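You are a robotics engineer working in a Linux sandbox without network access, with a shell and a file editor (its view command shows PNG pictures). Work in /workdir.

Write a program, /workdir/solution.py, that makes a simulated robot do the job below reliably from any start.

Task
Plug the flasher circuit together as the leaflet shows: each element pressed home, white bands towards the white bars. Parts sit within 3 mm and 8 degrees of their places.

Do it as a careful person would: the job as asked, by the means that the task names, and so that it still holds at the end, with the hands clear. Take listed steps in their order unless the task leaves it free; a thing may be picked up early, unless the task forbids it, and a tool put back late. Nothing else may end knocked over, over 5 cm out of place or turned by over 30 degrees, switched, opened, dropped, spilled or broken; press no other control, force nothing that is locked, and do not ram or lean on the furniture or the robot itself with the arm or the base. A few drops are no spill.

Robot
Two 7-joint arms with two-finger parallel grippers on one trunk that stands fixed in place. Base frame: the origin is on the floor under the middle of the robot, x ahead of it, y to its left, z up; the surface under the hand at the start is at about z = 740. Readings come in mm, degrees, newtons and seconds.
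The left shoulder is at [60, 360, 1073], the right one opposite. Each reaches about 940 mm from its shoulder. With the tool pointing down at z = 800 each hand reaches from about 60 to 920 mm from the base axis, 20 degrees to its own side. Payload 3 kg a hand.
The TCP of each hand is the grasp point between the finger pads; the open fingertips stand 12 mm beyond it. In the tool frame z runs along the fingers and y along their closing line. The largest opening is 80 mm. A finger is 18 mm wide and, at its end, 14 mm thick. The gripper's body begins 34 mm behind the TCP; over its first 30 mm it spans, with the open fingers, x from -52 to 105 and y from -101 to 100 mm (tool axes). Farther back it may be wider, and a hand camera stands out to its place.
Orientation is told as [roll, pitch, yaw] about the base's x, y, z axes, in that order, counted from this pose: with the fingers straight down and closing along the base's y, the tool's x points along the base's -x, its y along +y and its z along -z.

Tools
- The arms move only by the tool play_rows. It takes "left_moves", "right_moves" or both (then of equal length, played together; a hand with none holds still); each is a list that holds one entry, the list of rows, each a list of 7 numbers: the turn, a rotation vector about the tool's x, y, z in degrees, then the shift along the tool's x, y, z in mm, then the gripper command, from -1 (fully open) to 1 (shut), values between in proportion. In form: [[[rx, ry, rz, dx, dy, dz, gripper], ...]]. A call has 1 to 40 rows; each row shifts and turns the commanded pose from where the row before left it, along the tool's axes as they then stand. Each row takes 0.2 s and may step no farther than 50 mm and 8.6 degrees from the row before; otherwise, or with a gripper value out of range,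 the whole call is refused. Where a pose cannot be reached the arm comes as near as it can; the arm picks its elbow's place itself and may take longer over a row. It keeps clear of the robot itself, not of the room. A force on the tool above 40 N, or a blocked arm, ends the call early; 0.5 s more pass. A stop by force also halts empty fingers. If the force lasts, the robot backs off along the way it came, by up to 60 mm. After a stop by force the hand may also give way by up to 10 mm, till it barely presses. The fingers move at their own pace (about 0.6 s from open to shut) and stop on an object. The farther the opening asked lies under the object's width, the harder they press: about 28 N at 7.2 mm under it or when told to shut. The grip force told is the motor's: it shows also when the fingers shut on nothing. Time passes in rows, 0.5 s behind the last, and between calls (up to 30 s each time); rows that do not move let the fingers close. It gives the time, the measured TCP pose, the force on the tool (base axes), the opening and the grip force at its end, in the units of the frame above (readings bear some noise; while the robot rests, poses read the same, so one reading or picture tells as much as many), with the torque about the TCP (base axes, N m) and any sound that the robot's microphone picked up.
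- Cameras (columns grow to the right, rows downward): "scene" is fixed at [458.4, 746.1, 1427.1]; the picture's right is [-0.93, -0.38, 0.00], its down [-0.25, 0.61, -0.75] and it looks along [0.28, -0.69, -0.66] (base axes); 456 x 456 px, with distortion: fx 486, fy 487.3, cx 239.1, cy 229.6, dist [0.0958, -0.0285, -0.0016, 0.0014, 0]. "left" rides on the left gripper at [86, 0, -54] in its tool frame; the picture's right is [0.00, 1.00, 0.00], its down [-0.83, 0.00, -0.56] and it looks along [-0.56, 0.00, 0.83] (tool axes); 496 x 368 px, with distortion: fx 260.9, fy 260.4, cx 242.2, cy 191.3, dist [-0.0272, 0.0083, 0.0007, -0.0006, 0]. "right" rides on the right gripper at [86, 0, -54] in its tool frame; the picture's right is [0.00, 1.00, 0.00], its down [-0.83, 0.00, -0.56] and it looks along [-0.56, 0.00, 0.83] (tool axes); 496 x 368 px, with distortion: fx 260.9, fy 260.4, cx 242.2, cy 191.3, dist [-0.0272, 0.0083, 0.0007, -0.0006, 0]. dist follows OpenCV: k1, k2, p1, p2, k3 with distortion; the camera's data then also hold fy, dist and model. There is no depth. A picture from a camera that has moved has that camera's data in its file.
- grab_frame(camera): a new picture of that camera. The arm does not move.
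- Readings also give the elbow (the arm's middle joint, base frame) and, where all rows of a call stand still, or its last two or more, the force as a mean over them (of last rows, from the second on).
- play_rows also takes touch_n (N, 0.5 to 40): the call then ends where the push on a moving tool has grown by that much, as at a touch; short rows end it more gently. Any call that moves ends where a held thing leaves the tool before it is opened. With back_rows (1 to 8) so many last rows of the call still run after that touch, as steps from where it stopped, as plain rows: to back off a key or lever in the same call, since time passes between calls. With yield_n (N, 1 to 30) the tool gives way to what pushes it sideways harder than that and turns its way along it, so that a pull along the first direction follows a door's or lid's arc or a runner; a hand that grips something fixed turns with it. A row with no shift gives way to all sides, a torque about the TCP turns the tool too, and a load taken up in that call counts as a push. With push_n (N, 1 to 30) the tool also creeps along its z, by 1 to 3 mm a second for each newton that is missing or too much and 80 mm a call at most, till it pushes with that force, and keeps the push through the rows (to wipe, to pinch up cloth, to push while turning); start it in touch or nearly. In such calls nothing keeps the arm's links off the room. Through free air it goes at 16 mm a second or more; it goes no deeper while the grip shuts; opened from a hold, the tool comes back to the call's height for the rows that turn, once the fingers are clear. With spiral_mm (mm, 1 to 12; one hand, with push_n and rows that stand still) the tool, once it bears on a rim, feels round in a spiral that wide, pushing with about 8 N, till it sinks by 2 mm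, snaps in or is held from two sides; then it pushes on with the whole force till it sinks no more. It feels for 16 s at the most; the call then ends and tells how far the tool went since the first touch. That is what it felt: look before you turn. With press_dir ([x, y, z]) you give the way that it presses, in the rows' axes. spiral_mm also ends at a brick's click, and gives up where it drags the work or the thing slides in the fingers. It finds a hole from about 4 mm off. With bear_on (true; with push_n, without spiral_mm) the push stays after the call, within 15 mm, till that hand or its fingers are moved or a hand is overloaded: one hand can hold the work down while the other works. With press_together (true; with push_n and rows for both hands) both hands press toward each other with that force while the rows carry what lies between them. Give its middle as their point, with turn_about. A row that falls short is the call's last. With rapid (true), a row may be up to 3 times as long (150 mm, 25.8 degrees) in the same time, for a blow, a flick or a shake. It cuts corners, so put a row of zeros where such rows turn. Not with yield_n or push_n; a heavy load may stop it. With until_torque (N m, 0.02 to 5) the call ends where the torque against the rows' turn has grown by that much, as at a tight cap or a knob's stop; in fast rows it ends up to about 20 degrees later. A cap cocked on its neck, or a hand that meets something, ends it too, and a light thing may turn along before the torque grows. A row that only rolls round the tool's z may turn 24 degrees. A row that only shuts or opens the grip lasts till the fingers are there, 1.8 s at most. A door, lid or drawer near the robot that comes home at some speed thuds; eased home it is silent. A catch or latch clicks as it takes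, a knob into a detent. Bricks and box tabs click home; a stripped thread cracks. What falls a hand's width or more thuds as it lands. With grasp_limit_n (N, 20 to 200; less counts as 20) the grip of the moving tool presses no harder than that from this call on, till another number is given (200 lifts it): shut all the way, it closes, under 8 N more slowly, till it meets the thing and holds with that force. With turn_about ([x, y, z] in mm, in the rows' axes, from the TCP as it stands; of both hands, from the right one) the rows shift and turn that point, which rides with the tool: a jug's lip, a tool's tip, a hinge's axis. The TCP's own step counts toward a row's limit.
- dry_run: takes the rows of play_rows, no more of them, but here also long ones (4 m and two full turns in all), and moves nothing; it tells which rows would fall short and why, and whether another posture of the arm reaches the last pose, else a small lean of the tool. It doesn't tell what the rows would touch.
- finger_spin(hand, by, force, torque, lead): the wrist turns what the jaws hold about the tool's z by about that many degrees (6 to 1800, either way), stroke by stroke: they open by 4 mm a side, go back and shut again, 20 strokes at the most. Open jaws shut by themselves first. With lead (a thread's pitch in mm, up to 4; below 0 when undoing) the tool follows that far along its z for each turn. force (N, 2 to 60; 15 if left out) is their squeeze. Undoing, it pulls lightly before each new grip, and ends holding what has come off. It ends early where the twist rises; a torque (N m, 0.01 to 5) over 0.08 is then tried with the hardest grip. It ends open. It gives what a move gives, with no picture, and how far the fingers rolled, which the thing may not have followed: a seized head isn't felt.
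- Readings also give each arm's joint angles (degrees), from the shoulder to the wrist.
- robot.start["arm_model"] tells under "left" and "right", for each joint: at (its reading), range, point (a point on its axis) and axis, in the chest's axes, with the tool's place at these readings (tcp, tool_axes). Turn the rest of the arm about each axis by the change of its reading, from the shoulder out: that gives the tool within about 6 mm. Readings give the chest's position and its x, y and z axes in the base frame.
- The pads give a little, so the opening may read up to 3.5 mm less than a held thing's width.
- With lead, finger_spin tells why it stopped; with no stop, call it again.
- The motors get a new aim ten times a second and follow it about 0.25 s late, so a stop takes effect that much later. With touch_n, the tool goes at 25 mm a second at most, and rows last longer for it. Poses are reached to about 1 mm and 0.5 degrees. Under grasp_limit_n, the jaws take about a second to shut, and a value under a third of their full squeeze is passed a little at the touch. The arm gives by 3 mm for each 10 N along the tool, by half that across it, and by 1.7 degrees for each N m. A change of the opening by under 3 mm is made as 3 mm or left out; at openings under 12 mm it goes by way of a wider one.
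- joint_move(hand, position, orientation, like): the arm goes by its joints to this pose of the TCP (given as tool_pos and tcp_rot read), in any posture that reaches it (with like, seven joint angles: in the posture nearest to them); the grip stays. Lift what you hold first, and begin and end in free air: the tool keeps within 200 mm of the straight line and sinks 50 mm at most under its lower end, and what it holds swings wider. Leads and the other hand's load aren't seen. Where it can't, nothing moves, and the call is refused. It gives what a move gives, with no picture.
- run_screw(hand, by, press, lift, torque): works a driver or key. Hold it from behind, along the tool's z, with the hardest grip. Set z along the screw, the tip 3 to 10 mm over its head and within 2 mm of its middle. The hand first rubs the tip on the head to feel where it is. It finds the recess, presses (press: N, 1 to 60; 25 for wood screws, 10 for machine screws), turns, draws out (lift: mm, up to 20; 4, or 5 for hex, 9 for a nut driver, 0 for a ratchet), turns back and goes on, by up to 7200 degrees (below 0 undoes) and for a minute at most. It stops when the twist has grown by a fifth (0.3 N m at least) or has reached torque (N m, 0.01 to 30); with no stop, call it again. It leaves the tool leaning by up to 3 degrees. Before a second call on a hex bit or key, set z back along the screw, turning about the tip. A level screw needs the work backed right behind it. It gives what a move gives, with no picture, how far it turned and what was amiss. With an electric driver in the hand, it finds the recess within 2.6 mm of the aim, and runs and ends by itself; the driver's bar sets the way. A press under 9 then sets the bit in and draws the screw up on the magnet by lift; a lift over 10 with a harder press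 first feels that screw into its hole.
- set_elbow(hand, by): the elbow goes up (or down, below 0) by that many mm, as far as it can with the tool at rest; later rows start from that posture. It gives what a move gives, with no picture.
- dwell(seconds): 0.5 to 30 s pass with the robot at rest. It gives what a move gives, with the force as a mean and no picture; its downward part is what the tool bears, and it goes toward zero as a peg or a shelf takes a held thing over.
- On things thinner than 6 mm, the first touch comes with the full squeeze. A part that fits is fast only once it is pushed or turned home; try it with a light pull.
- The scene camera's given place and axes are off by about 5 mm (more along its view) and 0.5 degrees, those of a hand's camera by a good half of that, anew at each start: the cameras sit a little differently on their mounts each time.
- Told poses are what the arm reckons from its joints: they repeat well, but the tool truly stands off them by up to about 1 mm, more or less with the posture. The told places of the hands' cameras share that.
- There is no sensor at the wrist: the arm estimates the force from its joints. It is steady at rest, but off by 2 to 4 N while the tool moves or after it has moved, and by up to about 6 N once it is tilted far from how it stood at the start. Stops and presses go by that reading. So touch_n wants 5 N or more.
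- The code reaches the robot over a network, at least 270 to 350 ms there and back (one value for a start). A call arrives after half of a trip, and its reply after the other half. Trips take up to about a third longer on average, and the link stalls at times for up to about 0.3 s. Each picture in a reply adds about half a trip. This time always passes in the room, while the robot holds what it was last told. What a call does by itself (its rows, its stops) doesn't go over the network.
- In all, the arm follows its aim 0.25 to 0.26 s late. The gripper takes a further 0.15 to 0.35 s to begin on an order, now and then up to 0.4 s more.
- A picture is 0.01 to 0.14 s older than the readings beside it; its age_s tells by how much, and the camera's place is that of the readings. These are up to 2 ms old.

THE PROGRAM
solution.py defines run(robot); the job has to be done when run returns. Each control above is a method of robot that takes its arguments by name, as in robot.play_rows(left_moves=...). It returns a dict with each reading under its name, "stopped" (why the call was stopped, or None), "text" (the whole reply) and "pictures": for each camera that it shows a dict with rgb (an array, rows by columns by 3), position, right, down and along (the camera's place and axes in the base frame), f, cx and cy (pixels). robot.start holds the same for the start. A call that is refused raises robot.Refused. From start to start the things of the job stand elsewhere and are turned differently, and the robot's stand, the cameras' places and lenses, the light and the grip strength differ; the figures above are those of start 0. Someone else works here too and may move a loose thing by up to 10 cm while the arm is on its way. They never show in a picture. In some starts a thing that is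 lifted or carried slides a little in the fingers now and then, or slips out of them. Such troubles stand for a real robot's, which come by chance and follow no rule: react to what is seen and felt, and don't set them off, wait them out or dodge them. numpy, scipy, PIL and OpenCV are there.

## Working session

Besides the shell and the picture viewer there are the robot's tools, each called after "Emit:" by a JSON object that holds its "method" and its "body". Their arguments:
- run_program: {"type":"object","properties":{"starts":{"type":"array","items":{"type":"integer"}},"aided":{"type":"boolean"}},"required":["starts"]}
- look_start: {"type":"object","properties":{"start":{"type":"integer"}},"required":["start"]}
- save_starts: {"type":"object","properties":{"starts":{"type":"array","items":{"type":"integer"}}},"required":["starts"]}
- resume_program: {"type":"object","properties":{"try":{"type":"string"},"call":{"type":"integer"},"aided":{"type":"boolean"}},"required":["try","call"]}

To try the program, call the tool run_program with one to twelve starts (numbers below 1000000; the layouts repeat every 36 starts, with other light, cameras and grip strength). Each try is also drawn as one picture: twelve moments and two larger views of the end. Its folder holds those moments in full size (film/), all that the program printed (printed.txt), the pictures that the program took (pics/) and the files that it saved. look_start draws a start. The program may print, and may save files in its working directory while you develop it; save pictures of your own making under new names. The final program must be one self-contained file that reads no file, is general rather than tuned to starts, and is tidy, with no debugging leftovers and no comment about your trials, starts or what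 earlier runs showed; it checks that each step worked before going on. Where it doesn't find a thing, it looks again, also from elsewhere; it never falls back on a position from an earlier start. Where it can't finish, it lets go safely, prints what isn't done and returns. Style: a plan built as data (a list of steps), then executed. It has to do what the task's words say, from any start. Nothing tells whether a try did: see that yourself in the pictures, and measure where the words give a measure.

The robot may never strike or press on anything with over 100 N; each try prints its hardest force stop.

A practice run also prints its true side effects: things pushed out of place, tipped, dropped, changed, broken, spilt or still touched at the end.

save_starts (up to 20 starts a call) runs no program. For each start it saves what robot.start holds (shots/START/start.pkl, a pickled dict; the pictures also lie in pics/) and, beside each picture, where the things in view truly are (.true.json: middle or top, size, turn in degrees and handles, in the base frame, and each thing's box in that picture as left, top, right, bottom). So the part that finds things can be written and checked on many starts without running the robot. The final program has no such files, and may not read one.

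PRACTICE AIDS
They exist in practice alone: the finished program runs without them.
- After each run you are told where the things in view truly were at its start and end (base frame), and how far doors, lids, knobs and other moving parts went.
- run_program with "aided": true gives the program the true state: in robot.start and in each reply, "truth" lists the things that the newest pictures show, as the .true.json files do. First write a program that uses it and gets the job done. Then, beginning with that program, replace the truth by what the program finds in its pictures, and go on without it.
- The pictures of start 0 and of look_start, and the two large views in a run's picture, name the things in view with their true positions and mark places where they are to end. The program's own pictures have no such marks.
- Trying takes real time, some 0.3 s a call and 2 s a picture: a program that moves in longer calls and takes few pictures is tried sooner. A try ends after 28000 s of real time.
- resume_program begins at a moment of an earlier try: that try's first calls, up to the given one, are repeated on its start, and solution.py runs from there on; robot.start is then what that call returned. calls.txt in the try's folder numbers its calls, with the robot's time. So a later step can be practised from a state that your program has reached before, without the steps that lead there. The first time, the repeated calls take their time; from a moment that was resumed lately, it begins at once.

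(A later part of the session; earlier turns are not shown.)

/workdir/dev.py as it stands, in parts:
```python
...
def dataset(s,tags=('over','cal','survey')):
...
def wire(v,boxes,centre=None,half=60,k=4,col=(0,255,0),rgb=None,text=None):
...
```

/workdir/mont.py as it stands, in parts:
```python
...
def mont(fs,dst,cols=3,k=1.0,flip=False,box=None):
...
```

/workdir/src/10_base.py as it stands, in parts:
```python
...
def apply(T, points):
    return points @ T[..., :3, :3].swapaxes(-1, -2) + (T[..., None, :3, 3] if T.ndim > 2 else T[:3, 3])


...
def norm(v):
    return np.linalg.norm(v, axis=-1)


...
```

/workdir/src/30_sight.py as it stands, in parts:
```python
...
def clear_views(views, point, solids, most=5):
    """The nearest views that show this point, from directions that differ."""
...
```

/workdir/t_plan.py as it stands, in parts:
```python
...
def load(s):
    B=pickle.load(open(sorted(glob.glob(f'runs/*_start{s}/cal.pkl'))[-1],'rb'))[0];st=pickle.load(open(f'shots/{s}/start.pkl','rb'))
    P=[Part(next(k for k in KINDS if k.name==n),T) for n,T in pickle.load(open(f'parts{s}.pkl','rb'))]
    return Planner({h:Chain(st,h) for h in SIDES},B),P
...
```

```bash
cd /workdir; cat src/30_sight.py
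```

```text
# ---------------------------------------------------------------- colours
# Colours are told as they look under the light that shows the table as TONES["table"].

TONES = {"table": (200, 190, 170), "mat": (116, 128, 132), "board": (73, 104, 127)}
LOOKALIKES = {"rail": [TRANSISTOR], "cloth": [ORANGE, DIODE, LINK], "tray": [ORANGE, DIODE, FUSE, TRANSISTOR],
              "other": [LINK, FUSE, TRANSISTOR]}
GROUNDS = [*TONES, *LOOKALIKES]
GROUND_OF = np.array([GROUNDS.index(name if name in GROUNDS else "other") for name, _ in SURROUNDINGS] + [-1])
FIXED = np.array([shape for _, shape in SURROUNDINGS])


def tints(rgb):
    """Two numbers for the hue and its strength, and the log of the brightness."""
    r, g, b = np.moveaxis(np.asarray(rgb, np.float32), -1, 0)
    total = r + g + b
    return 0.707 * (r - b) / total, 0.408 * (2 * g - r - b) / total, np.log(total / 3)


def likeness(tint, colour, even):
    """How likely these tints are on an evenly lit surface of this colour, or else on a small body."""
    u, v, bright = tint
    cu, cv, own = map(float, tints(colour))
    strength = float(np.hypot(cu, cv))
    du, dv = (cu / strength, cv / strength) if strength > 0.06 else (1.0, 0.0)
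    grain = 0.35 * np.exp(-bright)
    along = grain + (0.003 + 0.06 * strength if even else 0.008 + 0.2 * strength)
    across = grain + (0.002 + 0.02 * strength if even else 0.002 + 0.045 * strength)
    far = (((u - cu) * du + (v - cv) * dv) / along) ** 2 + (((v - cv) * du - (u - cu) * dv) / across) ** 2
    lights = ((0.8, 0.0, 0.07), (0.2, -0.35, 0.35)) if even else ((0.6, -0.03, 0.16), (0.4, -0.65, 0.35))
    lit = sum(share / width * np.exp(-0.5 * ((bright - own - middle) / width) ** 2) for share, middle, width in lights)
    return lit / (along * across) * (1 + far / 6) ** -4


def grounds(origin, rays, board):
    """How far along each ray the fixed surroundings lie, and which of GROUNDS is seen there."""
    depth, index = cast(origin, rays, board @ FIXED)
    place = apply(inv(board), origin + rays * depth[..., None])
    ground = GROUND_OF[index]
    ground[(index < 0) | (place[..., 0] > 330) | ((ground == GROUNDS.index("board")) & (place[..., 2] < -0.5))] = GROUNDS.index("other")
    return depth, ground


def even_out(view, board):
    """Gives the view a map of the light, as told by the table, the mat and the board."""
    pixels = np.stack(np.meshgrid(np.arange(3.5, view.size[0], 8), np.arange(3.5, view.size[1], 8)), -1)
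    origin, rays = view.camera[:3, 3], view.rays(pixels)
    ground = grounds(origin, rays, board)[1]
    known = (ground < 3) & (cast(origin, rays, view.hands)[1] < 0)
    tones = np.array([TONES[name] for name in GROUNDS[:3]])[np.minimum(ground, 2)]
    ratio = np.log((sample(cv2.medianBlur(view.rgb, 5), pixels) + 4.0) / tones)
    light = overall = np.median(ratio[known], 0) if known.any() else np.zeros(3)
    for _ in range(2):
        off = ratio - light
        level = off.mean(-1, keepdims=True)
        weight = (known * np.where(ground == 2, 0.3, 1))[..., None] * np.exp(-((off - level) ** 2).sum(-1, keepdims=True) / 0.01 - (level / 0.6) ** 2)
        light = (cv2.GaussianBlur(ratio * weight, (0, 0), 3) + 0.01 * overall) / (cv2.GaussianBlur(weight, (0, 0), 3)[..., None] + 0.01)
    view.light = np.exp(light).astype(np.float32)


def colours_at(view, pixels, blur):
    soft = cv2.GaussianBlur(view.rgb.astype(np.float32), (0, 0), blur)
    return (sample(soft, pixels) + 4) / sample(view.light, (pixels - 3.5) / 8)


def evidence(rgb, ground, kinds):
    """For each kind, from -1 to 1 per pixel: does it show that kind rather than what should be there?"""
    tint = tints(rgb)
    odds = {kind: likeness(tint, kind.colour, False) for kind in KINDS}
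    plain = 400 * (1 + (tint[0] / 0.08) ** 2 + (tint[1] / 0.02) ** 2) ** -2
    behind = np.zeros_like(plain)
    for k, name in enumerate(GROUNDS):
        near = cv2.dilate(np.uint8(ground == k), np.ones((3, 3))) > 0
        if k < 3:
            expected = likeness([t[near] for t in tint], TONES[name], True) + plain[near] * (2.0 if name == "board" else 0.05)
        else:
            expected = sum(odds[kind][near] for kind in LOOKALIKES[name]) + (name != "rail") * (4 * plain[near] + 30)
        behind[near] = np.maximum(behind[near], expected)
    border = cv2.morphologyEx(np.uint8(ground), cv2.MORPH_GRADIENT, np.ones((3, 3))) > 0
    behind += 8 * plain * border
    all_kinds, out = sum(odds.values()), []
    for kind in kinds:
        others = 0.2 * np.maximum(all_kinds - odds[kind], 0) + 1
        out.append((odds[kind] - behind - others) / (odds[kind] + behind + others + odds[LINK] * kind.banded))
    return out


# ---------------------------------------------------------------- fitting an element to several views

def cube_edges():
    """Per edge of the cube: its two corners and the faces (axis, sign) on its two sides."""
    edges = []
    for axis in range(3):
        i, j = (axis + 1) % 3, (axis + 2) % 3
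        for si in (-1, 1):
            for sj in (-1, 1):
                ends = np.flatnonzero((CORNERS[:, i] == si) & (CORNERS[:, j] == sj))[::si * sj]
                edges.append([*ends, i, si, j, sj])
    return np.array(edges).T


EDGES = cube_edges()
CREDIBLE, CERTAIN = 0.5, 0.72


class Sight:
    """What several views show round one place, each redrawn as a small picture aimed at it."""
    SIZE = 112

    def __init__(self, views, kind, centre, radius, board, others):
        self.kind, self.board, n = kind, board, self.SIZE
        self.solids = np.r_[board @ FIXED, others]
        self.origins = np.array([view.camera[:3, 3] for view in views])
        self.hands = [view.hands for view in views]
        self.scale = 2 * radius / n
        grid = np.stack(np.meshgrid(np.arange(n), np.arange(n)), -1) - (n - 1) / 2
        lenses, maps, colours, self.weights = [], [], [], []
        for view, origin in zip(views, self.origins):
            distance, along = norm(centre - origin), unit(centre - origin)
            right = unit(np.cross(view.camera[:3, 1], along))
            axes = np.array([right, np.cross(along, right), along])
            lenses.append(np.array([[1, 0, 0], [0, 1, 0], [0, 0, self.scale / distance]]) @ np.c_[axes, -axes @ origin])
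            rays = unit(grid @ axes[:2] * self.scale + distance * along)
            pixels = view.project(origin + 100 * rays)
            grain = (centre - origin) @ view.camera[:3, 2] / view.focal[0]
            rgb = colours_at(view, pixels, max(0.5, 0.5 * self.scale / grain))
            depth, ground = grounds(origin, rays, board)
            other = cast(origin, rays, others)[0]
            ground[other < depth] = GROUNDS.index("other")
            hand = cast(origin, rays, view.hands)[0]
            ground[hand < 1e3] = GROUNDS.index("other")
            shown = view.inside(pixels) & (np.minimum(np.minimum(depth, other), hand) > distance - 25)
            shown = cv2.erode(np.float32(shown), np.ones((3, 3)))
            vote = evidence(rgb, ground, [kind])[0] * shown
            vote[(vote < 0) & (np.minimum(np.minimum(depth, other), hand) < distance)] *= 0.3
            maps.append(np.dstack([*self.flux(vote, grid), *self.edges(rgb, shown)]))
            colours.append(np.dstack([rgb, shown]))
            self.weights.append(1 / (0.6 + grain))
        self.lenses, self.weights = np.float32(lenses), np.array(self.weights) / sum(self.weights)
        self.maps, self.colours = np.float32(np.vstack(maps)), np.float32(np.vstack(colours))
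        self.whites = np.dstack([np.log(self.colours[..., :3].min(2) + 5), self.colours[..., 3]])
        self.offsets = np.float32((n - 1) / 2 + np.outer(np.arange(len(views)), [0, n]))

    @staticmethod
    def flux(vote, grid):
        """A field whose flow out of any outline is the sum of the votes inside it."""
        k = 2 * np.pi * np.stack(np.meshgrid(*[np.fft.fftfreq(len(vote))] * 2))
        waves = np.fft.fft2(vote) / (1e-9 + (k ** 2).sum(0))
        return np.fft.ifft2(-1j * k * waves).real + vote.mean() * np.moveaxis(grid, -1, 0) / 2

    def edges(self, rgb, shown):
        """Each edge's direction as a doubled angle, at a strength of up to 1."""
        soft = cv2.GaussianBlur(rgb, (0, 0), 0.6)
        gy, gx = np.gradient(soft, axis=(0, 1))
        xx, yy, xy = (gx * gx).mean(2), (gy * gy).mean(2), (gx * gy).mean(2)
        faint = 0.022 * self.scale * (cv2.blur(soft.mean(2), (7, 7)) + 25)
        strength = shown / (cv2.dilate(xx + yy, np.ones((5, 5))) + faint ** 2)
        return (yy - xx) * strength, -2 * xy * strength

    def pixels(self, points):
        """Places in the stacked pictures, with the views as the first axis."""
        flat = np.float32(points).reshape(-1, 3)
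        seen = flat @ self.lenses[:, :, :3].swapaxes(1, 2) + self.lenses[:, None, :, 3]
        limit = self.SIZE / 2 - 1
        spots = np.clip(seen[..., :2] / seen[..., 2:], -limit, limit) + self.offsets[:, None]
        return spots.reshape(-1, *points.shape[:-1], 2)

    def outline(self, poses):
        """Per pose: the votes inside the body's outline and the support of its edges."""
        corners = self.pixels(apply(poses, CORNERS * self.kind.half))
        start, end, i, si, j, sj = EDGES
        eye = np.einsum("vnk,nkj->vnj", self.origins[:, None] - poses[:, :3, 3], poses[:, :3, :3]) / self.kind.half
        left, right = np.float32(eye[..., i] * si > 1), np.float32(eye[..., j] * sj > 1)
        run = corners[:, :, end] - corners[:, :, start]
        steps = np.float32([0.1, 0.26, 0.42, 0.58, 0.74, 0.9])[:, None, None, None, None]
        seen = sample(self.maps, corners[:, :, start] + steps * run).mean(0)
        dx, dy = run[..., 0], run[..., 1]
        votes = ((right - left) * (seen[..., 0] * dy - seen[..., 1] * dx)).sum(-1)
        support = (seen[..., 2] * (dx * dx - dy * dy) + seen[..., 3] * 2 * dx * dy) / (np.hypot(dx, dy) + 0.1)
        support = (support * (abs(left - right) + 0.7 * left * right)).sum(-1)
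        length, width, height = self.kind.size
        return (self.weights @ votes * self.scale ** 2 / (1.4 * length * max(width, height)),
                self.weights @ support * self.scale / (3 * (length + height)))

    def sunk(self, poses, points):
        """How deep these points of the element would lie under the table, the mat, a rail or the board."""
        place = apply(inv(self.board) @ poses, points)
        ground = FIXED[GROUND_OF[:-1] < 4]
        depth = np.diagonal(ground, 0, 1, 2)[:, :3] - abs(place[:, :, None] - ground[:, :3, 3])
        return np.maximum(depth.min(-1).max((1, 2)), 0)

    def band(self, poses):
        """Per pose and long face (+y, -y, +z, -z): how much whiter the band's place is than the body beside it."""
        half = self.kind.half
        faces = np.array([Y, -Y, Z, -Z])
        spots = (faces[:, None] + np.cross(faces, X)[:, None] * [[-0.7], [0], [0.7]]) * half
        spots = spots + (half[0] - np.array([2.6, 5.0, 8.0]))[:, None, None, None] * X
        facing = np.einsum("vnk,nfk->vnf", unit(self.origins[:, None] - poses[:, :3, 3]), faces @ poses[:, :3, :3].swapaxes(1, 2))
        seen = sample(self.whites, self.pixels(apply(poses, spots.reshape(-1, 3)))).reshape(*facing.shape[:2], 3, 4, 3, 2)
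        white, shown = seen[..., 0], seen[:, :, 1, :, :, 1]
        whiter = (np.clip((white[:, :, 0] + white[:, :, 1]) / 2 - white[:, :, 2], -0.6, 0.9) * shown).mean(-1)
        return np.tensordot(self.weights, np.clip(facing - 0.15, 0, 0.6) * whiter, 1)

    def score(self, poses):
        votes, support = self.outline(poses)
        return 0.7 * votes + support + (0.25 * self.band(poses).sum(1) if self.kind.banded else 0)

    def stands_out(self, poses, points, axis, flank):
        """Per pose: do these points of a slim piece along this axis differ from what flanks them?"""
        points = apply(poses, np.array(points, float))
        visible = np.array([[cast(origin, unit(p - origin), np.r_[self.solids, hands, [T @ self.kind.body]])[0] > norm(p - origin) - 0.2
                             for T, p in zip(poses, points)] for origin, hands in zip(self.origins, self.hands)])
        across = unit(np.cross(poses[None, :, None, :3, axis], points - self.origins[:, None, None]))
        views, steps = np.arange(len(self.origins)), np.array([-flank, -1, 0, 1, flank])[:, None, None, None, None]
        seen = sample(self.colours, self.pixels(points + across * steps)[views, :, views])
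        shade = np.log(seen[..., :3] + 10)
        left, right, middle = shade[:, :1], shade[:, 4:], shade[:, 1:4]
        contrast = norm(middle - np.clip(middle, np.minimum(left, right), np.maximum(left, right))).max(1)
        return self.weights @ (visible * seen[..., 3].min(1) * (np.minimum(contrast / 0.25, 1) - 0.4)).mean(-1)

    def details(self, poses):
        """Per pose: how well the pins, the cap and the band are seen where they should be."""
        kind, (hx, hy, hz) = self.kind, self.kind.half
        score = self.stands_out(poses, [(x, 0, -hz - z) for x in kind.pins for z in (4, 6.5, 9)], 2, 4.0)
        long, wide, high = kind.cap
        if long > 1.5 * wide:
            score += 0.6 * self.stands_out(poses, [(x, 0, hz + 0.6 * high + 0.1) for x in (-3, 0, 3)], 0, max(wide, high) / 2 + 2.5)
        elif high:
            score += 0.4 * self.stands_out(poses, [(0, 0, hz + high * z) for z in (0.5, 0.8)], 2, long / 2 + 3)
        if kind.banded:
            score += self.band(poses) @ [1, 1, 1, -0.5]
        return score - 0.1 * np.maximum(self.sunk(poses, np.array([[x, 0, -hz - z] for x in kind.pins for z in (5, PIN)])) - 2.5, 0)


def jostle(poses, spread, rng):
    """Poses shifted and turned at random, by so many mm and degrees."""
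    out = poses.copy()
    size = rng.uniform(0.3, 1.3, (len(poses), 1))
    out[:, :3, 3] += size * spread[0] * rng.normal(size=(len(poses), 3))
    turns = Rotation.from_rotvec(size * spread[1] * rng.normal(size=(len(poses), 3)) * [1.6, 1, 1], degrees=True)
    out[:, :3, :3] = out[:, :3, :3] @ turns.as_matrix()
    return out


def evolve(score, herds, spreads, brood, rng, vary=jostle):
    """Improves each herd of poses by varying its best ones. Gives each herd's best pose and its score."""
    rows = np.arange(len(herds))[:, None]
    scores = score(herds.reshape(-1, 4, 4)).reshape(len(herds), -1)
    for spread in spreads:
        keep = np.argsort(-scores, 1)[:, :5]
        parents = herds[rows, keep[:, rng.integers(keep.shape[1], size=brood)]]
        fresh = vary(parents.reshape(-1, 4, 4), spread, rng)
        herds = np.concatenate([herds[rows, keep], fresh.reshape(parents.shape)], 1)
        scores = np.c_[scores[rows, keep], score(fresh).reshape(len(herds), -1)]
    return herds[rows[:, 0], scores.argmax(1)], scores.max(1)


@dataclass(eq=False)
class Part:
    """An element as last seen. margin tells how sure it is which way pins and band point."""
    kind: Kind
    pose: np.ndarray
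    score: float = 0.0
    margin: float = 0.0
    since: int = 0

    @property
    def at(self):
        return self.pose[:3, 3]

    @property
    def boxes(self):
        return self.pose @ self.kind.boxes


def clear_views(views, point, solids, most=5):
    """The nearest views that show this point, from directions that differ."""
    rated = []
    for view in views:
        origin, spots = view.camera[:3, 3], point + 9 * CORNERS
        free = view.inside(view.project(spots), 6) & (cast(origin, unit(spots - origin), np.r_[solids, view.hands])[0] > norm(point - origin) - 22)
        if free.mean() > 0.6:
            rated.append([free.mean() ** 2 / norm(point - origin), unit(point - origin), view])
    chosen = []
    while rated and len(chosen) < most:
        _, along, view = rated.pop(int(np.argmax([r[0] for r in rated])))
        chosen.append(view)
        for r in rated:
            r[0] *= 1 - 0.45 * np.exp(-(norm(r[1] - along) / 0.3) ** 2)
    return chosen


def fit(views, kind, centre, board, others, known=None):
    """The element of this kind that best explains the views near this place."""
    rng = np.random.default_rng(0)
    sight = Sight(views, kind, centre, 32 + kind.half[0], board, others)
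    supports = board @ FIXED[GROUND_OF[:-1] < 5]

    def score(candidates):
        return sight.score(candidates) - 0.03 * sight.sunk(candidates, CORNERS * kind.half)

    def oriented(body, value):
        rolls = range(0, 360, 90 if kind.size[1] == kind.size[2] else 180)
        ways = np.array([body @ turn(Z, flip) @ turn(X, roll) for flip in ((0, 180) if kind.banded else (0,)) for roll in rolls])
        afloat = gaps((ways[:, None] @ kind.boxes)[:, :, None], supports).min((1, 2))
        marks = sight.details(ways) - 0.05 * np.maximum(afloat - 2, 0)
        part = Part(kind, ways[marks.argmax()], value + 0.3 * marks.max(), np.ptp(np.sort(marks)[-2:]))
        part.dbg = (*[float(x[0]) for x in sight.outline(body[None])], marks.max())
        return part

    herds, count = 8, 2400
    yaws = (np.arange(count) // (count // herds) % 4 + rng.random(count)) * 45 + rng.choice([0, 180], count)
    angles = np.c_[rng.choice([0, 90, 0, 90, 30, 60, 120, 150], count), rng.choice([0] * 12 + [-25, 25, 90], count), yaws]
    poses = np.tile(np.eye(4), (count, 1, 1))
    poses[:, :3, :3] = Rotation.from_euler("xyz", angles, degrees=True).as_matrix()
    poses[:, :2, 3] = centre[:2] + rng.normal(0, 6, (count, 2))
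    spots = np.c_[centre[:2] + rng.normal(0, 8, (20, 2)), np.full(20, board[2, 3] + 100)]
    floors = [p[2] - cast(p, -Z[None], supports)[0][0] for p in spots]
    poses[:, 2, 3] = rng.choice(floors, count) + abs(poses[:, 2, :3]) @ kind.half + PIN * (np.arange(count) >= count / 2) * rng.random(count) ** 0.5
    if known is not None:
        poses[:count // herds] = jostle(np.tile(known, (count // herds, 1, 1)), (1, 2), rng)
    bodies, values = evolve(score, poses.reshape(herds, -1, 4, 4), zip(np.geomspace(3.5, 0.7, 10), np.geomspace(12, 2.5, 10)), 45, rng)
    rough = max((oriented(bodies[k], values[k]) for k in np.argsort(-values)[:3]), key=lambda part: part.score)
    sight = Sight(views, kind, rough.at, 22 + kind.half[0], board, others)
    bodies, values = evolve(score, rough.pose[None, None], zip(np.geomspace(1.5, 0.15, 9), np.geomspace(5, 0.6, 9)), 120, rng)
    return oriented(bodies[0], values[0])


def prospects(views, board, kinds, others):
    """Per kind: the places over the table where the views agree on its colour, best first."""
    step, heights = 3.0, (-16.0, 4.0)
    xs, ys = np.arange(-380, 250, step), np.arange(-520, 520, step)
    grid = apply(board, np.stack(np.meshgrid(xs, ys, heights, indexing="ij"), -1))
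    votes, counts = np.zeros((*grid.shape[:3], len(kinds)), np.float32), np.zeros(grid.shape[:3], np.float32)
    for view in views:
        pixels = np.stack(np.meshgrid(np.arange(0.5, view.size[0], 2), np.arange(0.5, view.size[1], 2)), -1)
        origin, rays = view.camera[:3, 3], view.rays(pixels)
        depth, ground = grounds(origin, rays, board)
        blocked = cast(origin, rays, np.r_[view.hands, others])[0] < depth
        depth[cv2.dilate(np.uint8(blocked), np.ones((3, 3))) > 0] = 0
        vote = np.dstack(evidence(colours_at(view, pixels, 0.9), ground, kinds)).astype(np.float32)
        spots, distance = view.project(grid), norm(grid - origin)
        shown = view.inside(spots)
        cells = np.minimum(np.round((spots[shown] - 0.5) / 2).astype(int), np.array(depth.shape[::-1]) - 1)[:, ::-1]
        weight = (depth[tuple(cells.T)] > distance[shown] - 5) * (250 / np.maximum(distance[shown], 200)) ** 2
        votes[shown] += weight[:, None] * (vote[tuple(cells.T)] + 1)
        counts[shown] += weight
    found = {}
    for k, kind in enumerate(kinds):
        share = cv2.GaussianBlur(votes[..., k] / (counts + 0.3), (0, 0), 1.5)
        best = share.max(2) * ((xs[:, None] < 172) | (abs(ys) > 205))
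        i, j = np.nonzero((best == cv2.dilate(best, np.ones((11, 11)))) & (best > 0.15))
        order = np.argsort(-best[i, j])
        found[kind] = [(best[a, b], grid[a, b, share[a, b].argmax()]) for a, b in zip(i[order], j[order])]
    return found


def boxes_of(parts):
    return np.concatenate([np.zeros((0, 4, 4))] + [part.boxes for part in parts])


def search(views, board, wanted, known):
    """The wanted elements (a list of kinds) as far as the views show them apart from the known ones."""
    kinds = sorted(set(wanted), key=lambda kind: -norm(np.array(tints(kind.colour)[:2])) - kind.banded)
    hints, found = prospects(views, board, kinds, boxes_of(known)), []
    for kind in kinds:
        fits, count = [], wanted.count(kind)
        for strength, at in hints[kind][:count + 5]:
            taken = known + found + [part for part in fits if part.score > CREDIBLE]
            if strength < 0.8 or sum(part.score > CERTAIN for part in fits) >= count:
                break
            nearby = boxes_of(part for part in known + found if norm(part.at - at) < 120)
            chosen = clear_views(views, at, np.r_[board @ FIXED, nearby])
            if len(chosen) >= 2 and all(norm((part.at - at)[:2]) > 15 for part in taken):
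                fits.append(fit(chosen, kind, at, board, nearby))
        for part in sorted(fits, key=lambda part: -part.score):
            if count and part.score > CREDIBLE and all(norm(other.at - part.at) > 13 for other in known + found):
                found.append(part)
                count -= 1
    return found
```

```bash
cd /workdir; cat src/40_plan.py; cat collect.py
```

```text
# ---------------------------------------------------------------- grasps

STROKE = 60.0


@dataclass(eq=False)
class Grasp:
    """The tool's pose in an element's frame. A rough grasp serves only to carry it to the free table."""
    pose: np.ndarray
    width: float
    flaw: float = 0.0
    rough: bool = False
    family: tuple = ()


def tool_axes(closing, approach):
    return np.array([np.cross(closing, approach), closing, approach]).T


@cache
def grasps_for(kind):
    """The ways to hold this kind: by its ends, by its sides, or between its top and its pins."""
    half, out = kind.half, []
    pad = np.stack(np.meshgrid(np.arange(-8.5, 9), [0.0], np.arange(-9.5, 12)), -1).reshape(-1, 3)
    for axis, angle, sign in product((0, 1), range(0, 360, 15), (1, -1)):
        closing = np.eye(3)[axis]
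        approach = turn(closing, angle)[:3, :3] @ -Z
        for back in np.arange(0, abs(approach) @ half + 7, 1.5):
            G = pose(tool_axes(sign * closing, approach), -back * approach)
            area = (abs(apply(G, pad)) <= half).all(1).sum()
            if area >= 80 and clearance(G[None], PALM, kind.boxes)[0] > 2:
                out.append(Grasp(G, 2 * half[axis], 4 * max(0, 1 - area / 230) ** 2 + 0.01 * back, family=(axis, angle, sign)))
    long, wide, high = kind.cap
    for face, sign, end in product((1, -1), (1, -1), (1, -1)):
        rot = tool_axes(sign * Z, -face * Y)
        out.append(Grasp(pose(rot, (0, face * (max(2, wide / 2 * (high > 0)) + 13.2), 0)), 2 * half[2], 1.5, True, (2, face, sign)))
        along = 9.5 if not high else 14.5 if long < 10 else 6.0
        top = half[2] + high * (long >= 10)
        for lean in (0, -20, 20):
            G = shift(end * along, face * (14.5 - min(half[1], 9) + abs(lean) / 8), (top - half[2] - PIN) / 2) @ turn(Z, lean) @ pose(rot)
            out.append(Grasp(G, top + half[2] + PIN, 2 + abs(lean) / 20, True, (3, face, sign, end, lean)))
    return out


def askew(grasps):
    """Rough variants of these grasps, for an element that leaves no room for a square one."""
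    turns = [(axis, angle) for axis in (X, Z) for angle in (-24, -12, 12, 24)]
    return [Grasp(grasp.pose @ turn(axis, angle), grasp.width + 9 * abs(np.sin(np.radians(angle))),
                  grasp.flaw + 3 + abs(angle) / 8, True, (*grasp.family, k))
            for grasp in grasps for k, (axis, angle) in enumerate(turns)]


def best_of_families(grasps, costs):
    """The indices of each family's cheapest grasp, cheapest first."""
    order = [k for k in np.argsort(costs) if np.isfinite(costs[k])]
    return sorted({grasps[k].family: k for k in order[::-1]}.values(), key=lambda k: costs[k])


def stacked(grasps):
    return np.array([g.pose for g in grasps]).reshape(-1, 4, 4), np.array([g.width for g in grasps]), np.array([g.flaw for g in grasps])


def tilt(poses):
    return np.degrees(np.arccos(np.clip(-poses[..., 2, 2], -1, 1)))


# ---------------------------------------------------------------- planning

@dataclass(eq=False)
class Option:
    """A way to hold an element at one pose: which hand, how, in what posture and opening, at what cost."""
    cost: float
    side: str
    grasp: Grasp
    pose: np.ndarray
    q: np.ndarray
    opening: float


class Planner:
    PASS, LAY = 2.0, 7.0

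    def __init__(self, chains, board):
        self.chains, self.board, self.fixed = chains, board, board @ FIXED

    def options(self, side, grasps, poses, obstacles, least=1.5, plays=(10, 5)):
        """Which of these grasps work on an element at these poses (one, or one each), with room to open."""
        G, widths, flaws = stacked(grasps)
        poses = np.broadcast_to(poses, G.shape)
        tools, chain = poses @ G, self.chains[side]
        costs, openings = np.full(len(G), np.inf), widths.copy()
        floors, walls = self.fixed[:2], np.r_[self.fixed[2:], obstacles]
        live = np.flatnonzero(tilt(tools) < 62)
        live = live[clearance(tools[live], gripper(widths[live] + plays[0]), floors, 3.0) >= least]
        for play in plays:
            room = clearance(tools[live], gripper(widths[live] + play, STROKE), walls, 6.0)
            cost = np.where(room >= least, flaws[live] + (1 - room / 6) ** 2 + 0.1 * (plays[0] - play), np.inf)
            openings[live] = np.where(cost < costs[live], widths[live] + play, openings[live])
            costs[live] = np.minimum(costs[live], cost)
        live = np.array(best_of_families(grasps, costs), int)
        if not len(live):
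            return []
        q, strain = chain.solve(tools[live])
        for goal in (tools[live] @ shift(0, 0, -STROKE), shift(0, 0, STROKE) @ tools[live]):
            strain[~chain.follow(q, goal)[1]] = np.inf
        strain[chain.room(q, self.fixed) < 8] = np.inf
        costs = costs[live] + 1.5 * strain + (tilt(tools[live]) / 60) ** 2
        return sorted((Option(c, side, grasps[k], poses[k], posture, openings[k])
                       for c, k, posture in zip(costs, live, q) if np.isfinite(c)), key=lambda option: option.cost)

    def picks(self, part, obstacles, rough=False):
        grasps = grasps_for(part.kind)
        if rough:
            steep = [g for g in grasps if tilt(part.pose @ g.pose) < 50 and g.flaw < 2.5]
            grasps = askew(steep)
        return [option for side in SIDES for option in self.options(side, grasps, part.pose, obstacles)]

    def seats(self, kind, place):
        """The poses that an element may have in its place."""
        seat = self.board @ place @ shift(0, 0, kind.half[2])
        return [seat] if kind.banded else [seat, seat @ turn(Z, 180)]

    def plugs(self, side, kind, place, grasps, obstacles, least=2.0):
        firm = [g for g in grasps if not g.rough]
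        out = [option for seat in self.seats(kind, place) for option in self.options(side, firm, seat, obstacles, least, (9, 6))]
        for option in out:
            option.cost += (tilt(option.pose @ option.grasp.pose) / 45) ** 2 + 1.5 * (abs(option.grasp.pose[0, 1]) > 0.5)
        return sorted(out, key=lambda option: option.cost)

    def free_spots(self, parts):
        """Places on the bare table before the mat that both hands reach, best first."""
        front = apply(self.board, -150 * X)[0]
        spots = np.array([(x, y, self.board[2, 3] + TABLE) for x in np.arange(400, front - 55, 20) for y in range(-160, 161, 20)])
        room = np.min([norm((spots - part.at)[:, :2]) for part in parts] + [np.full(len(spots), 140)], 0)
        costs = (1 - room / 140) ** 2 * 6 + ((spots[:, 0] - 450) / 100) ** 2 + (spots[:, 1] / 200) ** 2
        return spots[np.argsort(costs)]

    def lays(self, side, kind, grasp, spot, obstacles, found=None):
        """Ways to lay a held element on its side at the spot; a rough hold sets it down as it was found."""
        rests = [turn(X, 90), turn(X, -90)] + ([pose(found[:3, :3])] if found is not None and grasp.rough else [])
        poses = np.array([turn(Z, yaw) @ rest for rest in rests for yaw in range(0, 360, 30)])
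        corners = apply(kind.boxes, CORNERS).reshape(-1, 3)
        poses[:, :3, 3] = spot + np.outer(0.8 - apply(poses, corners)[..., 2].min(1), Z)
        copies = [replace(grasp, family=(k,)) for k in range(len(poses))]
        out = self.options(side, copies, poses, obstacles, 0.5, (14, 8))
        for option in out:
            option.grasp = grasp
            option.cost += 3 * abs(option.pose[2, 2]) + abs(option.pose[0, 0]) ** 2 * 0.2
        return sorted(out, key=lambda option: option.cost)

    @staticmethod
    def takers(giver, grasps):
        """For each of these grasps: how far its hand stays from the giver's while they change over."""
        G, widths, _ = stacked(grasps)
        return clearance(G, gripper(widths + 10, STROKE), giver.pose @ gripper(giver.width + 8, STROKE), 10.0)

    def meeting(self, side, giver, taker, obstacles):
        """Where over the table one hand can give an element to the other: its pose and both postures."""
        a, b = -giver.pose[:3, 2], -taker.pose[:3, 2]
        apart = unit(a - b) * (1 if side == "left" else -1)
        up = unit(a + b + 0.01 * giver.pose[:3, 0])
        up = unit(up - apart * (up @ apart))
        level = pose(np.array([np.cross(apart, up), apart, up]))
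        x = np.clip(self.board[0, 3] - 190, 450, 500)
        poses = np.array([shift(x, 0, self.board[2, 3] + height) @ turn(Z, yaw) @ turn(X, roll) @ turn(Y, pitch) @ level
                          for height in (90, 140) for yaw in (-30, 0, 30) for roll in (-20, 0, 20) for pitch in (-70, -40, -10, 20)])
        costs, postures, balls = (poses[:, 2, 3] - self.board[2, 3]) / 200, [], []
        solids = np.r_[self.fixed, obstacles]
        for hand, grasp in ((side, giver), (OTHER[side], taker)):
            chain, tools = self.chains[hand], poses @ grasp.pose
            q, strain = chain.solve(tools)
            strain[~chain.follow(q, tools @ shift(0, 0, -STROKE - 20))[1]] = np.inf
            strain[(clearance(tools, gripper(grasp.width + 10, STROKE), solids, 25.0) < 20) | (chain.room(q, self.fixed) < 30)] = np.inf
            costs += strain
            postures.append(q)
            balls.append(chain.balls(q))
        (one, radii), (two, _) = balls
        apart = (norm(one[:, :, None] - two[:, None]) - radii[:, None] - radii).min((1, 2))
        costs += np.where(apart < 30, np.inf, np.maximum(1 - apart / 80, 0))
        best = costs.argmin()
        return (poses[best], postures[0][best], postures[1][best]) if np.isfinite(costs[best]) else None


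class Errand:
    """Works out the cheapest way to bring an element of one kind from a hand into one place."""

    def __init__(self, planner, kind, place, parts):
        self.planner, self.kind, self.place = planner, kind, place
        self.obstacles, self.spot = boxes_of(parts), planner.free_spots(parts)[0]
        firm = [g for g in grasps_for(kind) if not g.rough]
        self.plugs = {side: [] if place is None else planner.plugs(side, kind, place, firm, self.obstacles) for side in SIDES}
        rest = shift(0, 0, kind.half[1]) @ turn(X, 90), shift(0, 0, kind.half[1]) @ turn(X, -90)
        firm = [g for g in firm if g.family[0] == 0 and any(tilt(r @ g.pose) < 46 and clearance((r @ g.pose)[None], gripper(g.width), [box(500, 500, (-50, 0))])[0] > 2 for r in rest)]
        self.layers = [firm[k] for k in best_of_families(firm, stacked(firm)[2])]

    def direct(self, side, grasp):
        if self.place is None:
            return []
        return [(option.cost, [("plug", option)]) for option in self.planner.plugs(side, self.kind, self.place, [grasp], self.obstacles, 1.0)[:1]]

    def passed(self, side, grasp):
        """By way of the other hand."""
        plugs = self.plugs[OTHER[side]]
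        room = self.planner.takers(grasp, [option.grasp for option in plugs])
        return [(Planner.PASS + option.cost + (1 - r / 10) ** 2, [("pass", option.grasp), ("plug", option)])
                for option, r in zip(plugs, room) if r >= 2]

    def laid(self, side, grasp, found):
        return [(Planner.LAY + 0.3 * option.cost, [("lay", option)])
                for option in self.planner.lays(side, self.kind, grasp, self.spot, self.obstacles, found)[:1]]

    def roundabout(self, side, grasp):
        """By way of the other hand, which gives it back or lays it down."""
        out = []
        room = self.planner.takers(grasp, self.layers)
        for k in np.argsort(-room)[:6]:
            if room[k] >= 2:
                taker = self.layers[k]
                ways = self.passed(OTHER[side], taker) or self.laid(OTHER[side], taker, None)
                out += [(cost + Planner.PASS + taker.flaw + (1 - room[k] / 10) ** 2, [("pass", taker)] + moves) for cost, moves in ways]
        return out

    def onward(self, side, grasp, found=None, limit=np.inf):
        """The cost and the moves from holding the element so; no moves if there is no way under the limit."""
        ways = [(limit, [])]
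        if not grasp.rough:
            ways += self.direct(side, grasp) + self.passed(side, grasp)
        if min(cost for cost, _ in ways) > Planner.LAY:
            ways += self.laid(side, grasp, found)
        if min(cost for cost, _ in ways) > Planner.LAY + 2 and not grasp.rough:
            ways += self.roundabout(side, grasp)
        return min(ways, key=lambda way: way[0])

    def route(self, part, tried=()):
        """The cost and the moves for a lying element; grasps of the families tried before cost more."""
        best = np.inf, []
        for rough in (False, True):
            picks = self.planner.picks(part, self.obstacles, rough)
            for pick in picks:
                pick.cost += 2.5 * tried.count(pick.grasp.family[:2])
            for pick in sorted(picks, key=lambda option: option.cost)[:40]:
                if pick.cost < best[0]:
                    cost, moves = self.onward(pick.side, pick.grasp, part.pose, best[0] - pick.cost)
                    if moves:
                        best = pick.cost + cost, [("pick", pick)] + moves
            if best[0] < Planner.LAY + 4:
                break
        return best
import sys
sys.path.insert(0,'/workdir')
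exec(open('/workdir/src/10_base.py').read())
import pickle,time
PL=[(45,80,0),(45,-78,0),(-25,48,1),(115,48,1),(22,48,1),(68,48,1),(10,-22,0),(80,-22,0),(-25,-54,1),(115,-54,1),(-25,2,1),(115,2,1),(-70,78,0),(-112,48,1),(-112,-14,1),(-70,-78,0)]
S=np.array([(v+s*9.5*a,-u-s*9.5*(1-a)) for u,v,a in PL for s in(-1,1)]+[(-54,25),(-54,-115)])
def coarse(views):
    acc=0
    xs,ys=np.meshgrid(np.arange(400,1000,2.),np.arange(-400,400,2.))
    for v in views:
        uv=v.project(np.stack([xs,ys,770+0*xs],-1))
        g=np.log(sample(cv2.GaussianBlur(v.rgb.min(2).astype(np.float32),(0,0),.7),uv)+10)
        s=np.clip(cv2.GaussianBlur(g,(0,0),1.5)-cv2.GaussianBlur(g,(0,0),3.5),-.1,.2)*v.inside(uv)
        a=sum(s[75+y:325+y,60+x:240+x] for x,y in (S/2).round().astype(int))/34
        acc=acc+cv2.dilate(a.astype(np.float32),np.ones((5,5)))
    acc=cv2.GaussianBlur(acc,(0,0),2)
    y,x=np.unravel_index(acc.argmax(),acc.shape)
    return np.array([520+2*x,-250+2*y,770.]),acc.max()
def aim(target,dist,rpy):
    T=tool_pose((0,0,0),rpy);cam=T@MOUNT
    T[:3,3]=target-dist*cam[:3,2]-cam[:3,3];return T
def run(robot):
    st=robot.start;ch={h:Chain(st,h) for h in('left','right')};last=[st];out=[];t0=time.time()
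    def go(h,T):
        q,s=ch[h].solve(T)
        if not np.isfinite(s[0]): print('unreach',h,T[:3,3].round());return False
        try: last[0]=robot.joint_move(hand=h,position=T[:3,3].tolist(),orientation=Rotation.from_matrix(T[:3,:3]@DOWN).as_euler('xyz',degrees=True).tolist(),like=np.degrees(q[0]).tolist())
        except robot.Refused as e: print('refused',h,T[:3,3].round(),e);return False
        if last[0]['stopped']: print(last[0]['stopped'])
        return True
    def snap(h,tag):
        r=robot.grab_frame(camera=h);d={k:v for k,v in last[0].items() if k not in('pictures','text')}
        d.update(pic=r['pictures'][h],cam=h,tag=tag,truth=r.get('truth'));out.append(d);return View(d['pic'])
    vs=[]
    for h,s in(('left',1),('right',-1)):
        go(h,tool_pose((540,200*s,1000),(0,0,-25*s)));vs.append(snap(h,'over'))
    c,sc=coarse(vs);print(c,sc)
    go('right',tool_pose((430,-350,1000),(0,0,0)))
    for h,s in(('left',1),('right',-1)):
        for tg,d,rpy in[((-10,20*s),230,(0,10,-10*s)),((-30,40*s),210,(0,5,45*s)),((-30,20*s),200,(0,-20,0)),((-30,30*s),170,(0,8,-80*s)),((-20,20*s),210,(-30*s,5,0))]:
            if go(h,aim(c+[*tg,0],d,rpy)): snap(h,'cal')
        for tg,d,rpy in[((110,80*s),270,(0,0,-15*s)),((100,270*s),270,(0,5,0)),((50,270*s),260,(0,5,-70*s)),((-50,280*s),260,(0,22,0)),((-120,270*s),260,(0,10,60*s)),((-200,260*s),260,(0,25,0)),((-200,70*s),260,(0,25,0)),((-180,90*s),260,(0,10,-80*s))]:
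            if go(h,aim(c+[*tg,-24],d,rpy)): snap(h,'survey')
        go(h,tool_pose((430,350*s,1000),(0,0,0)))
    snap('scene','scene')
    pickle.dump({'start':st,'snaps':out,'coarse':c},open('data.pkl','wb'));print(last[0]['time_s'],time.time()-t0)
```

View /workdir/start0/pics/000_scene.png

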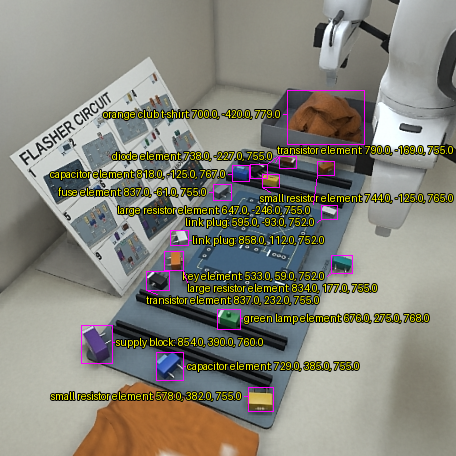

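```bash
cd /workdir; cat t_see.py lib0.py mont.py t_fit.py t_search.py; ls runs | head -50; ls v | tail -20
```

```text
from t_fit import *
ims=[]
for a in sys.argv[1:]:
    s,nm,x,y=a.split(',');B,V,T,st=dataset(int(s));k=next(k for k in KINDS if k.name.startswith(nm))
    for v in V: even_out(v,B)
    c0=apply(B,np.array([float(x),float(y),-10]));t=min([t for t in T if kind_of(t) is k],key=lambda t:norm(t['centre']-c0));c=np.array(t['centre'])
    vs=clear_views(V,c,B@FIXED);p=fit(vs,k,c,B,np.zeros((0,4,4)));e=truth_err(p,t)
    print(a,len(vs),f'{p.score:.2f} m {p.margin:.2f}',np.array(p.dbg),e[0],round(e[1]),t['tilt'],[v.tag[0]+str(round(norm(v.camera[:3,3]-c))) for v in vs])
    row=[cv2.resize(wire(v,p.boxes,c,int(260*36/((c-v.camera[:3,3])@v.camera[:3,2])),4),(170,170),interpolation=cv2.INTER_AREA) for v in vs[:4]]
    ims+=row+[row[0]*0]*(4-len(row))
mont(ims,'v/a.png',8)
import numpy as np, cv2, pickle, os, time
from scipy.spatial.transform import Rotation as Rot
R0=np.diag([-1.,1,-1])
def rot_of(rpy): return Rot.from_euler('xyz',rpy,degrees=True).as_matrix()@R0
def rpy_of(R): return Rot.from_matrix(R@R0).as_euler('xyz',degrees=True)
class Bot:
    def __init__(s,robot):
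        s.r=robot; s.last=robot.start; s.grip={'left':-1.,'right':-1.}; s.n=0
    def pose(s,h): return np.array(s.last[h+'_tool_pos'],float),rot_of(s.last[h+'_tcp_rot'])
    def rows(s,h,p,R,step=40,turn=7,g=None,frm=None):
        p0,Rs=frm or s.pose(h)
        rv=Rot.from_matrix(Rs.T@R).as_rotvec(degrees=True)
        n=int(max(1,np.ceil(np.linalg.norm(p-p0)/step),np.ceil(np.linalg.norm(rv)/turn)))
        out=[];Rc=Rs
        for i in range(n):
            out.append(list(rv/n)+list(Rc.T@(p-p0)/n)+[s.grip[h] if g is None else g])
            Rc=Rc@Rot.from_rotvec(rv/n,degrees=True).as_matrix()
        return [[float(x) for x in r] for r in out]
    def play(s,h,rows,**k):
        for i in range(0,len(rows),40):
            s.last=s.r.play_rows(**{h+'_moves':[rows[i:i+40]]},**k)
            if s.last['stopped']: print('STOPPED',s.last['stopped']); break
        s.grip[h]=rows[-1][6]
        return s.last
    def move(s,h,p,R,step=40,turn=7,g=None,**k):
        p=np.array(p,float)
        if np.shape(R)==(3,): R=rot_of(R)
        r=s.play(h,s.rows(h,p,R,step,turn,g),**k)
        q,Q=s.pose(h)
        print('move',h,p.round(1),rpy_of(R).round(1),'err',(q-p).round(1),Rot.from_matrix(Q@R.T).as_rotvec(degrees=True).round(2),'F',r[h+'_wrist_force'],'gap',r[h+'_finger_gap'],'t',r['time_s'])
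        return r
    def snap(s,c,name=None):
        r=s.r.grab_frame(camera=c); pic=r['pictures'][c]
        s.n+=1
        d={k:v for k,v in s.last.items() if k not in('pictures','text')}; d['truth']=r.get('truth'); d['pic']=pic; d['cam']=c
        pickle.dump(d,open(f'snap_{s.n:03d}_{name or c}.pkl','wb'))
        return pic
class Arm:
    def __init__(s,b,h,g=-1):
        s.b=b;s.h=h;s.p,s.R=b.pose(h);b.grip[h]=g;s.t0=time.time()
    def sync(s): s.p,s.R=s.b.pose(s.h)
    def show(s,tag=''):
        r=s.b.last;h=s.h
        print(tag,h[0],r[h+'_tool_pos'],r[h+'_tcp_rot'],'F',r[h+'_wrist_force'],'T',r[h+'_ft_torque'],'gap',r[h+'_finger_gap'],r[h+'_grasp_force'],'t',r['time_s'],r['stopped'],[(k,v) for k,v in r.items() if k not in s.b.r.start and k!='truth' and 'joints allow' not in k and 'mean force' not in k and 'force' not in k and 'tool' not in k],'wall',round(time.time()-s.t0,1))
        return r
    def go(s,p,R=None,step=40,turn=8,g=None,tag='go',**k):
        p=np.array(p,float);R=s.R if R is None else rot_of(R) if np.shape(R)==(3,) else R
        s.b.play(s.h,s.b.rows(s.h,p,R,step,turn,g,(s.p,s.R)),**k);s.p,s.R=p,R
        if s.b.last['stopped'] or 'push_n' in k: s.sync()
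        return s.show(tag)
    def grip(s,gap,**k):
        s.b.play(s.h,[[0,0,0,0,0,0,1-gap/40]],**k);return s.show('grip')
def TT(R,p):
    T=np.eye(4);T[:3,:3]=rot_of(R) if np.shape(R)==(3,) else R;T[:3,3]=p;return T
inv=np.linalg.inv
def goT(a,T,**k): return a.go(T[:3,3],T[:3,:3],**k)
def back(T,d): return T@TT(np.eye(3),[0,0,-d])
import sys,cv2,pickle,glob,numpy as np
def load(f):
    if f.endswith('.pkl'): return pickle.load(open(f,'rb'))['pic']['rgb'][:,:,::-1].copy()
    return cv2.imread(f)
def mont(fs,dst,cols=3,k=1.0,flip=False,box=None):
    ims=[]
    for f in fs:
        im=load(f) if isinstance(f,str) else f
        if box: im=im[box[1]:box[3],box[0]:box[2]]
        if flip: im=im[::-1,::-1].copy()
        im=cv2.resize(im,None,fx=k,fy=k,interpolation=cv2.INTER_CUBIC)
        if isinstance(f,str): cv2.putText(im,f.split('/')[-1][:-4][-22:],(3,14),0,0.45,(0,0,255),1)
        ims.append(im)
    H=max(i.shape[0] for i in ims);W=max(i.shape[1] for i in ims)
    ims=[cv2.copyMakeBorder(i,0,H-i.shape[0],0,W-i.shape[1],0) for i in ims]
    while len(ims)%cols: ims.append(np.zeros_like(ims[0]))
    cv2.imwrite(dst,np.vstack([np.hstack(ims[r:r+cols]) for r in range(0,len(ims),cols)]))
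if __name__=='__main__':
    a=sys.argv
    mont(a[5:],a[1],int(a[2]),float(a[3]),a[4]=='1')
from dev import *
def truth_err(part,t):
    k=part.kind;lo=-k.half[2]-PIN;hi=k.half[2]+k.cap[2]
    c=apply(part.pose,np.array([0,0,(lo+hi)/2]))
    tilt=np.degrees(np.arccos(np.clip(part.pose[2,2],-1,1)))
    L=part.pose[:3,0] if t['size'][0]>t['size'][1] else -part.pose[:3,1]
    yaw=np.degrees(np.arctan2(L[1],L[0]))
    return c-t['centre'],tilt-t['tilt'],(yaw-t['yaw']+180)%360-180
if __name__=='__main__':
  rng=np.random.default_rng(1)
  for s in map(int,sys.argv[1:]):
    B,V,T,st=dataset(s);ims=[]
    for v in V: even_out(v,B)
    for t in T:
        k=kind_of(t)
        if not k: continue
        t0=time.time();c=np.array(t['centre'])+rng.normal(0,3,3)
        vs=clear_views(V,c,B@FIXED);p=fit(vs,k,c,B,np.zeros((0,4,4)))
        e=truth_err(p,t);print(f'{k.name[:10]:10}',len(vs),f'{p.score:.2f} m {p.margin:.2f}',np.array(p.dbg),e[0],round(e[1]),round(e[2]),t['tilt'],f'{time.time()-t0:.2f}s')
        for v in vs[:2]: ims.append(cv2.resize(wire(v,p.boxes,p.at,int(260*32/((p.at-v.camera[:3,3])@v.camera[:3,2])),4),(190,190),interpolation=cv2.INTER_AREA))
    mont(ims,'v/a.png',8)
from t_fit import *
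for s in map(int,sys.argv[1:]):
    B,V,T,st=dataset(s);t0=time.time()
    for v in V: even_out(v,B)
    P=search(V,B,[k for k,*_ in LEAFLET],[]);o=[]
    for p in P:
        e=min((truth_err(p,t) for t in T if kind_of(t) is p.kind),key=lambda e:norm(e[0]))
        if norm(e[0])>2.2 or abs(e[1])>5 or p.score<.72 or p.margin<.1: o.append(f'{p.kind.name} sc{p.score:.2f} m{p.margin:.2f} e{norm(e[0]):.1f} t{e[1]:.0f} {apply(inv(B),p.at).round()}')
    print(s,len(P),f'{time.time()-t0:.0f}s',o,flush=True)
    pickle.dump([(p.kind.name,p.pose) for p in P],open(f'parts{s}.pkl','wb'))
002_start1
004_start0
005_start0
006_start0
007_start0
008_start0
009_start0
009_start2
009_start3
010_start0
010_start1
010_start2
010_start3
011_start10
011_start11
011_start13
011_start14
011_start15
011_start19
011_start25
011_start30
011_start31
011_start34
011_start4
011_start5
a.png
b.png
c.png
m0.png
m1.png
m2.png
```

```bash
cd /workdir; export OMP_NUM_THREADS=1; cat > t_hard.py <<'E'
from t_plan import *
ims=[]
for a in sys.argv[1:]:
    s,x,y=map(int,a.split(','));B,V,T,st=dataset(s);pl,P=load(s)
    p=min(P,key=lambda p:norm(apply(inv(B),p.at)[:2]-[x,y]));L=inv(B)@p.pose
    print(a,p.kind.name,L[:3,3],'x',L[:3,0],'z',L[:3,2],'base',p.at,[(o.kind.name,round(norm(o.at-p.at))) for o in P if o is not p and norm(o.at-p.at)<70])
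    vs=clear_views(V,p.at,B@FIXED)
    row=[cv2.resize(wire(v,p.boxes,p.at,int(260*70/((p.at-v.camera[:3,3])@v.camera[:3,2])),4),(260,260),interpolation=cv2.INTER_AREA) for v in vs[:2]]
    ims+=row+[row[0]*0]*(2-len(row))
mont(ims,'v/a.png',4)
E
python t_hard.py 13,181,-296 0,152,33 1,134,64 1,145,147 1,46,-345 15,-15,-161 25,93,-340 11,140,-111
```

```text
13,181,-296 transistor [ 180.54 -295.79  -17.62] x [ 0.98 -0.06 -0.2 ] z [ 0.06  1.   -0.01] base [ 830.89 -270.6   752.61] []
0,152,33 link [152.13  33.08 -18.15] x [-0.65  0.76  0.  ] z [-0.76 -0.65 -0.01] base [852.12 108.13 752.08] []
1,134,64 capacitor [133.93  64.32 -15.32] x [0.08 1.   0.  ] z [ 1.   -0.08  0.01] base [884.12  39.55 754.78] []
1,145,147 transistor [144.52 147.42 -15.37] x [ 0.79 -0.62 -0.  ] z [0.62 0.79 0.01] base [894.67 122.65 754.73] []
1,46,-345 diode [  46.47 -345.18  -16.48] x [0.89 0.44 0.16] z [-0.46  0.86  0.23] base [ 796.85 -369.99  753.62] [('transistor', 70)]
15,-15,-161 fuse [ -15.48 -160.62  -14.89] x [-0.74  0.67 -0.  ] z [ 0.67  0.74 -0.01] base [ 634.74 -235.6   755.06] []
25,93,-340 diode [  92.58 -339.68  -15.33] x [0.52 0.85 0.11] z [-0.85  0.52 -0.03] base [ 742.5  -314.63  755.05] []
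11,140,-111 capacitor [ 140.12 -111.2   -14.94] x [ 0.2  -0.98  0.02] z [0.98 0.2  0.01] base [840.19  14.84 755.  ] []
```

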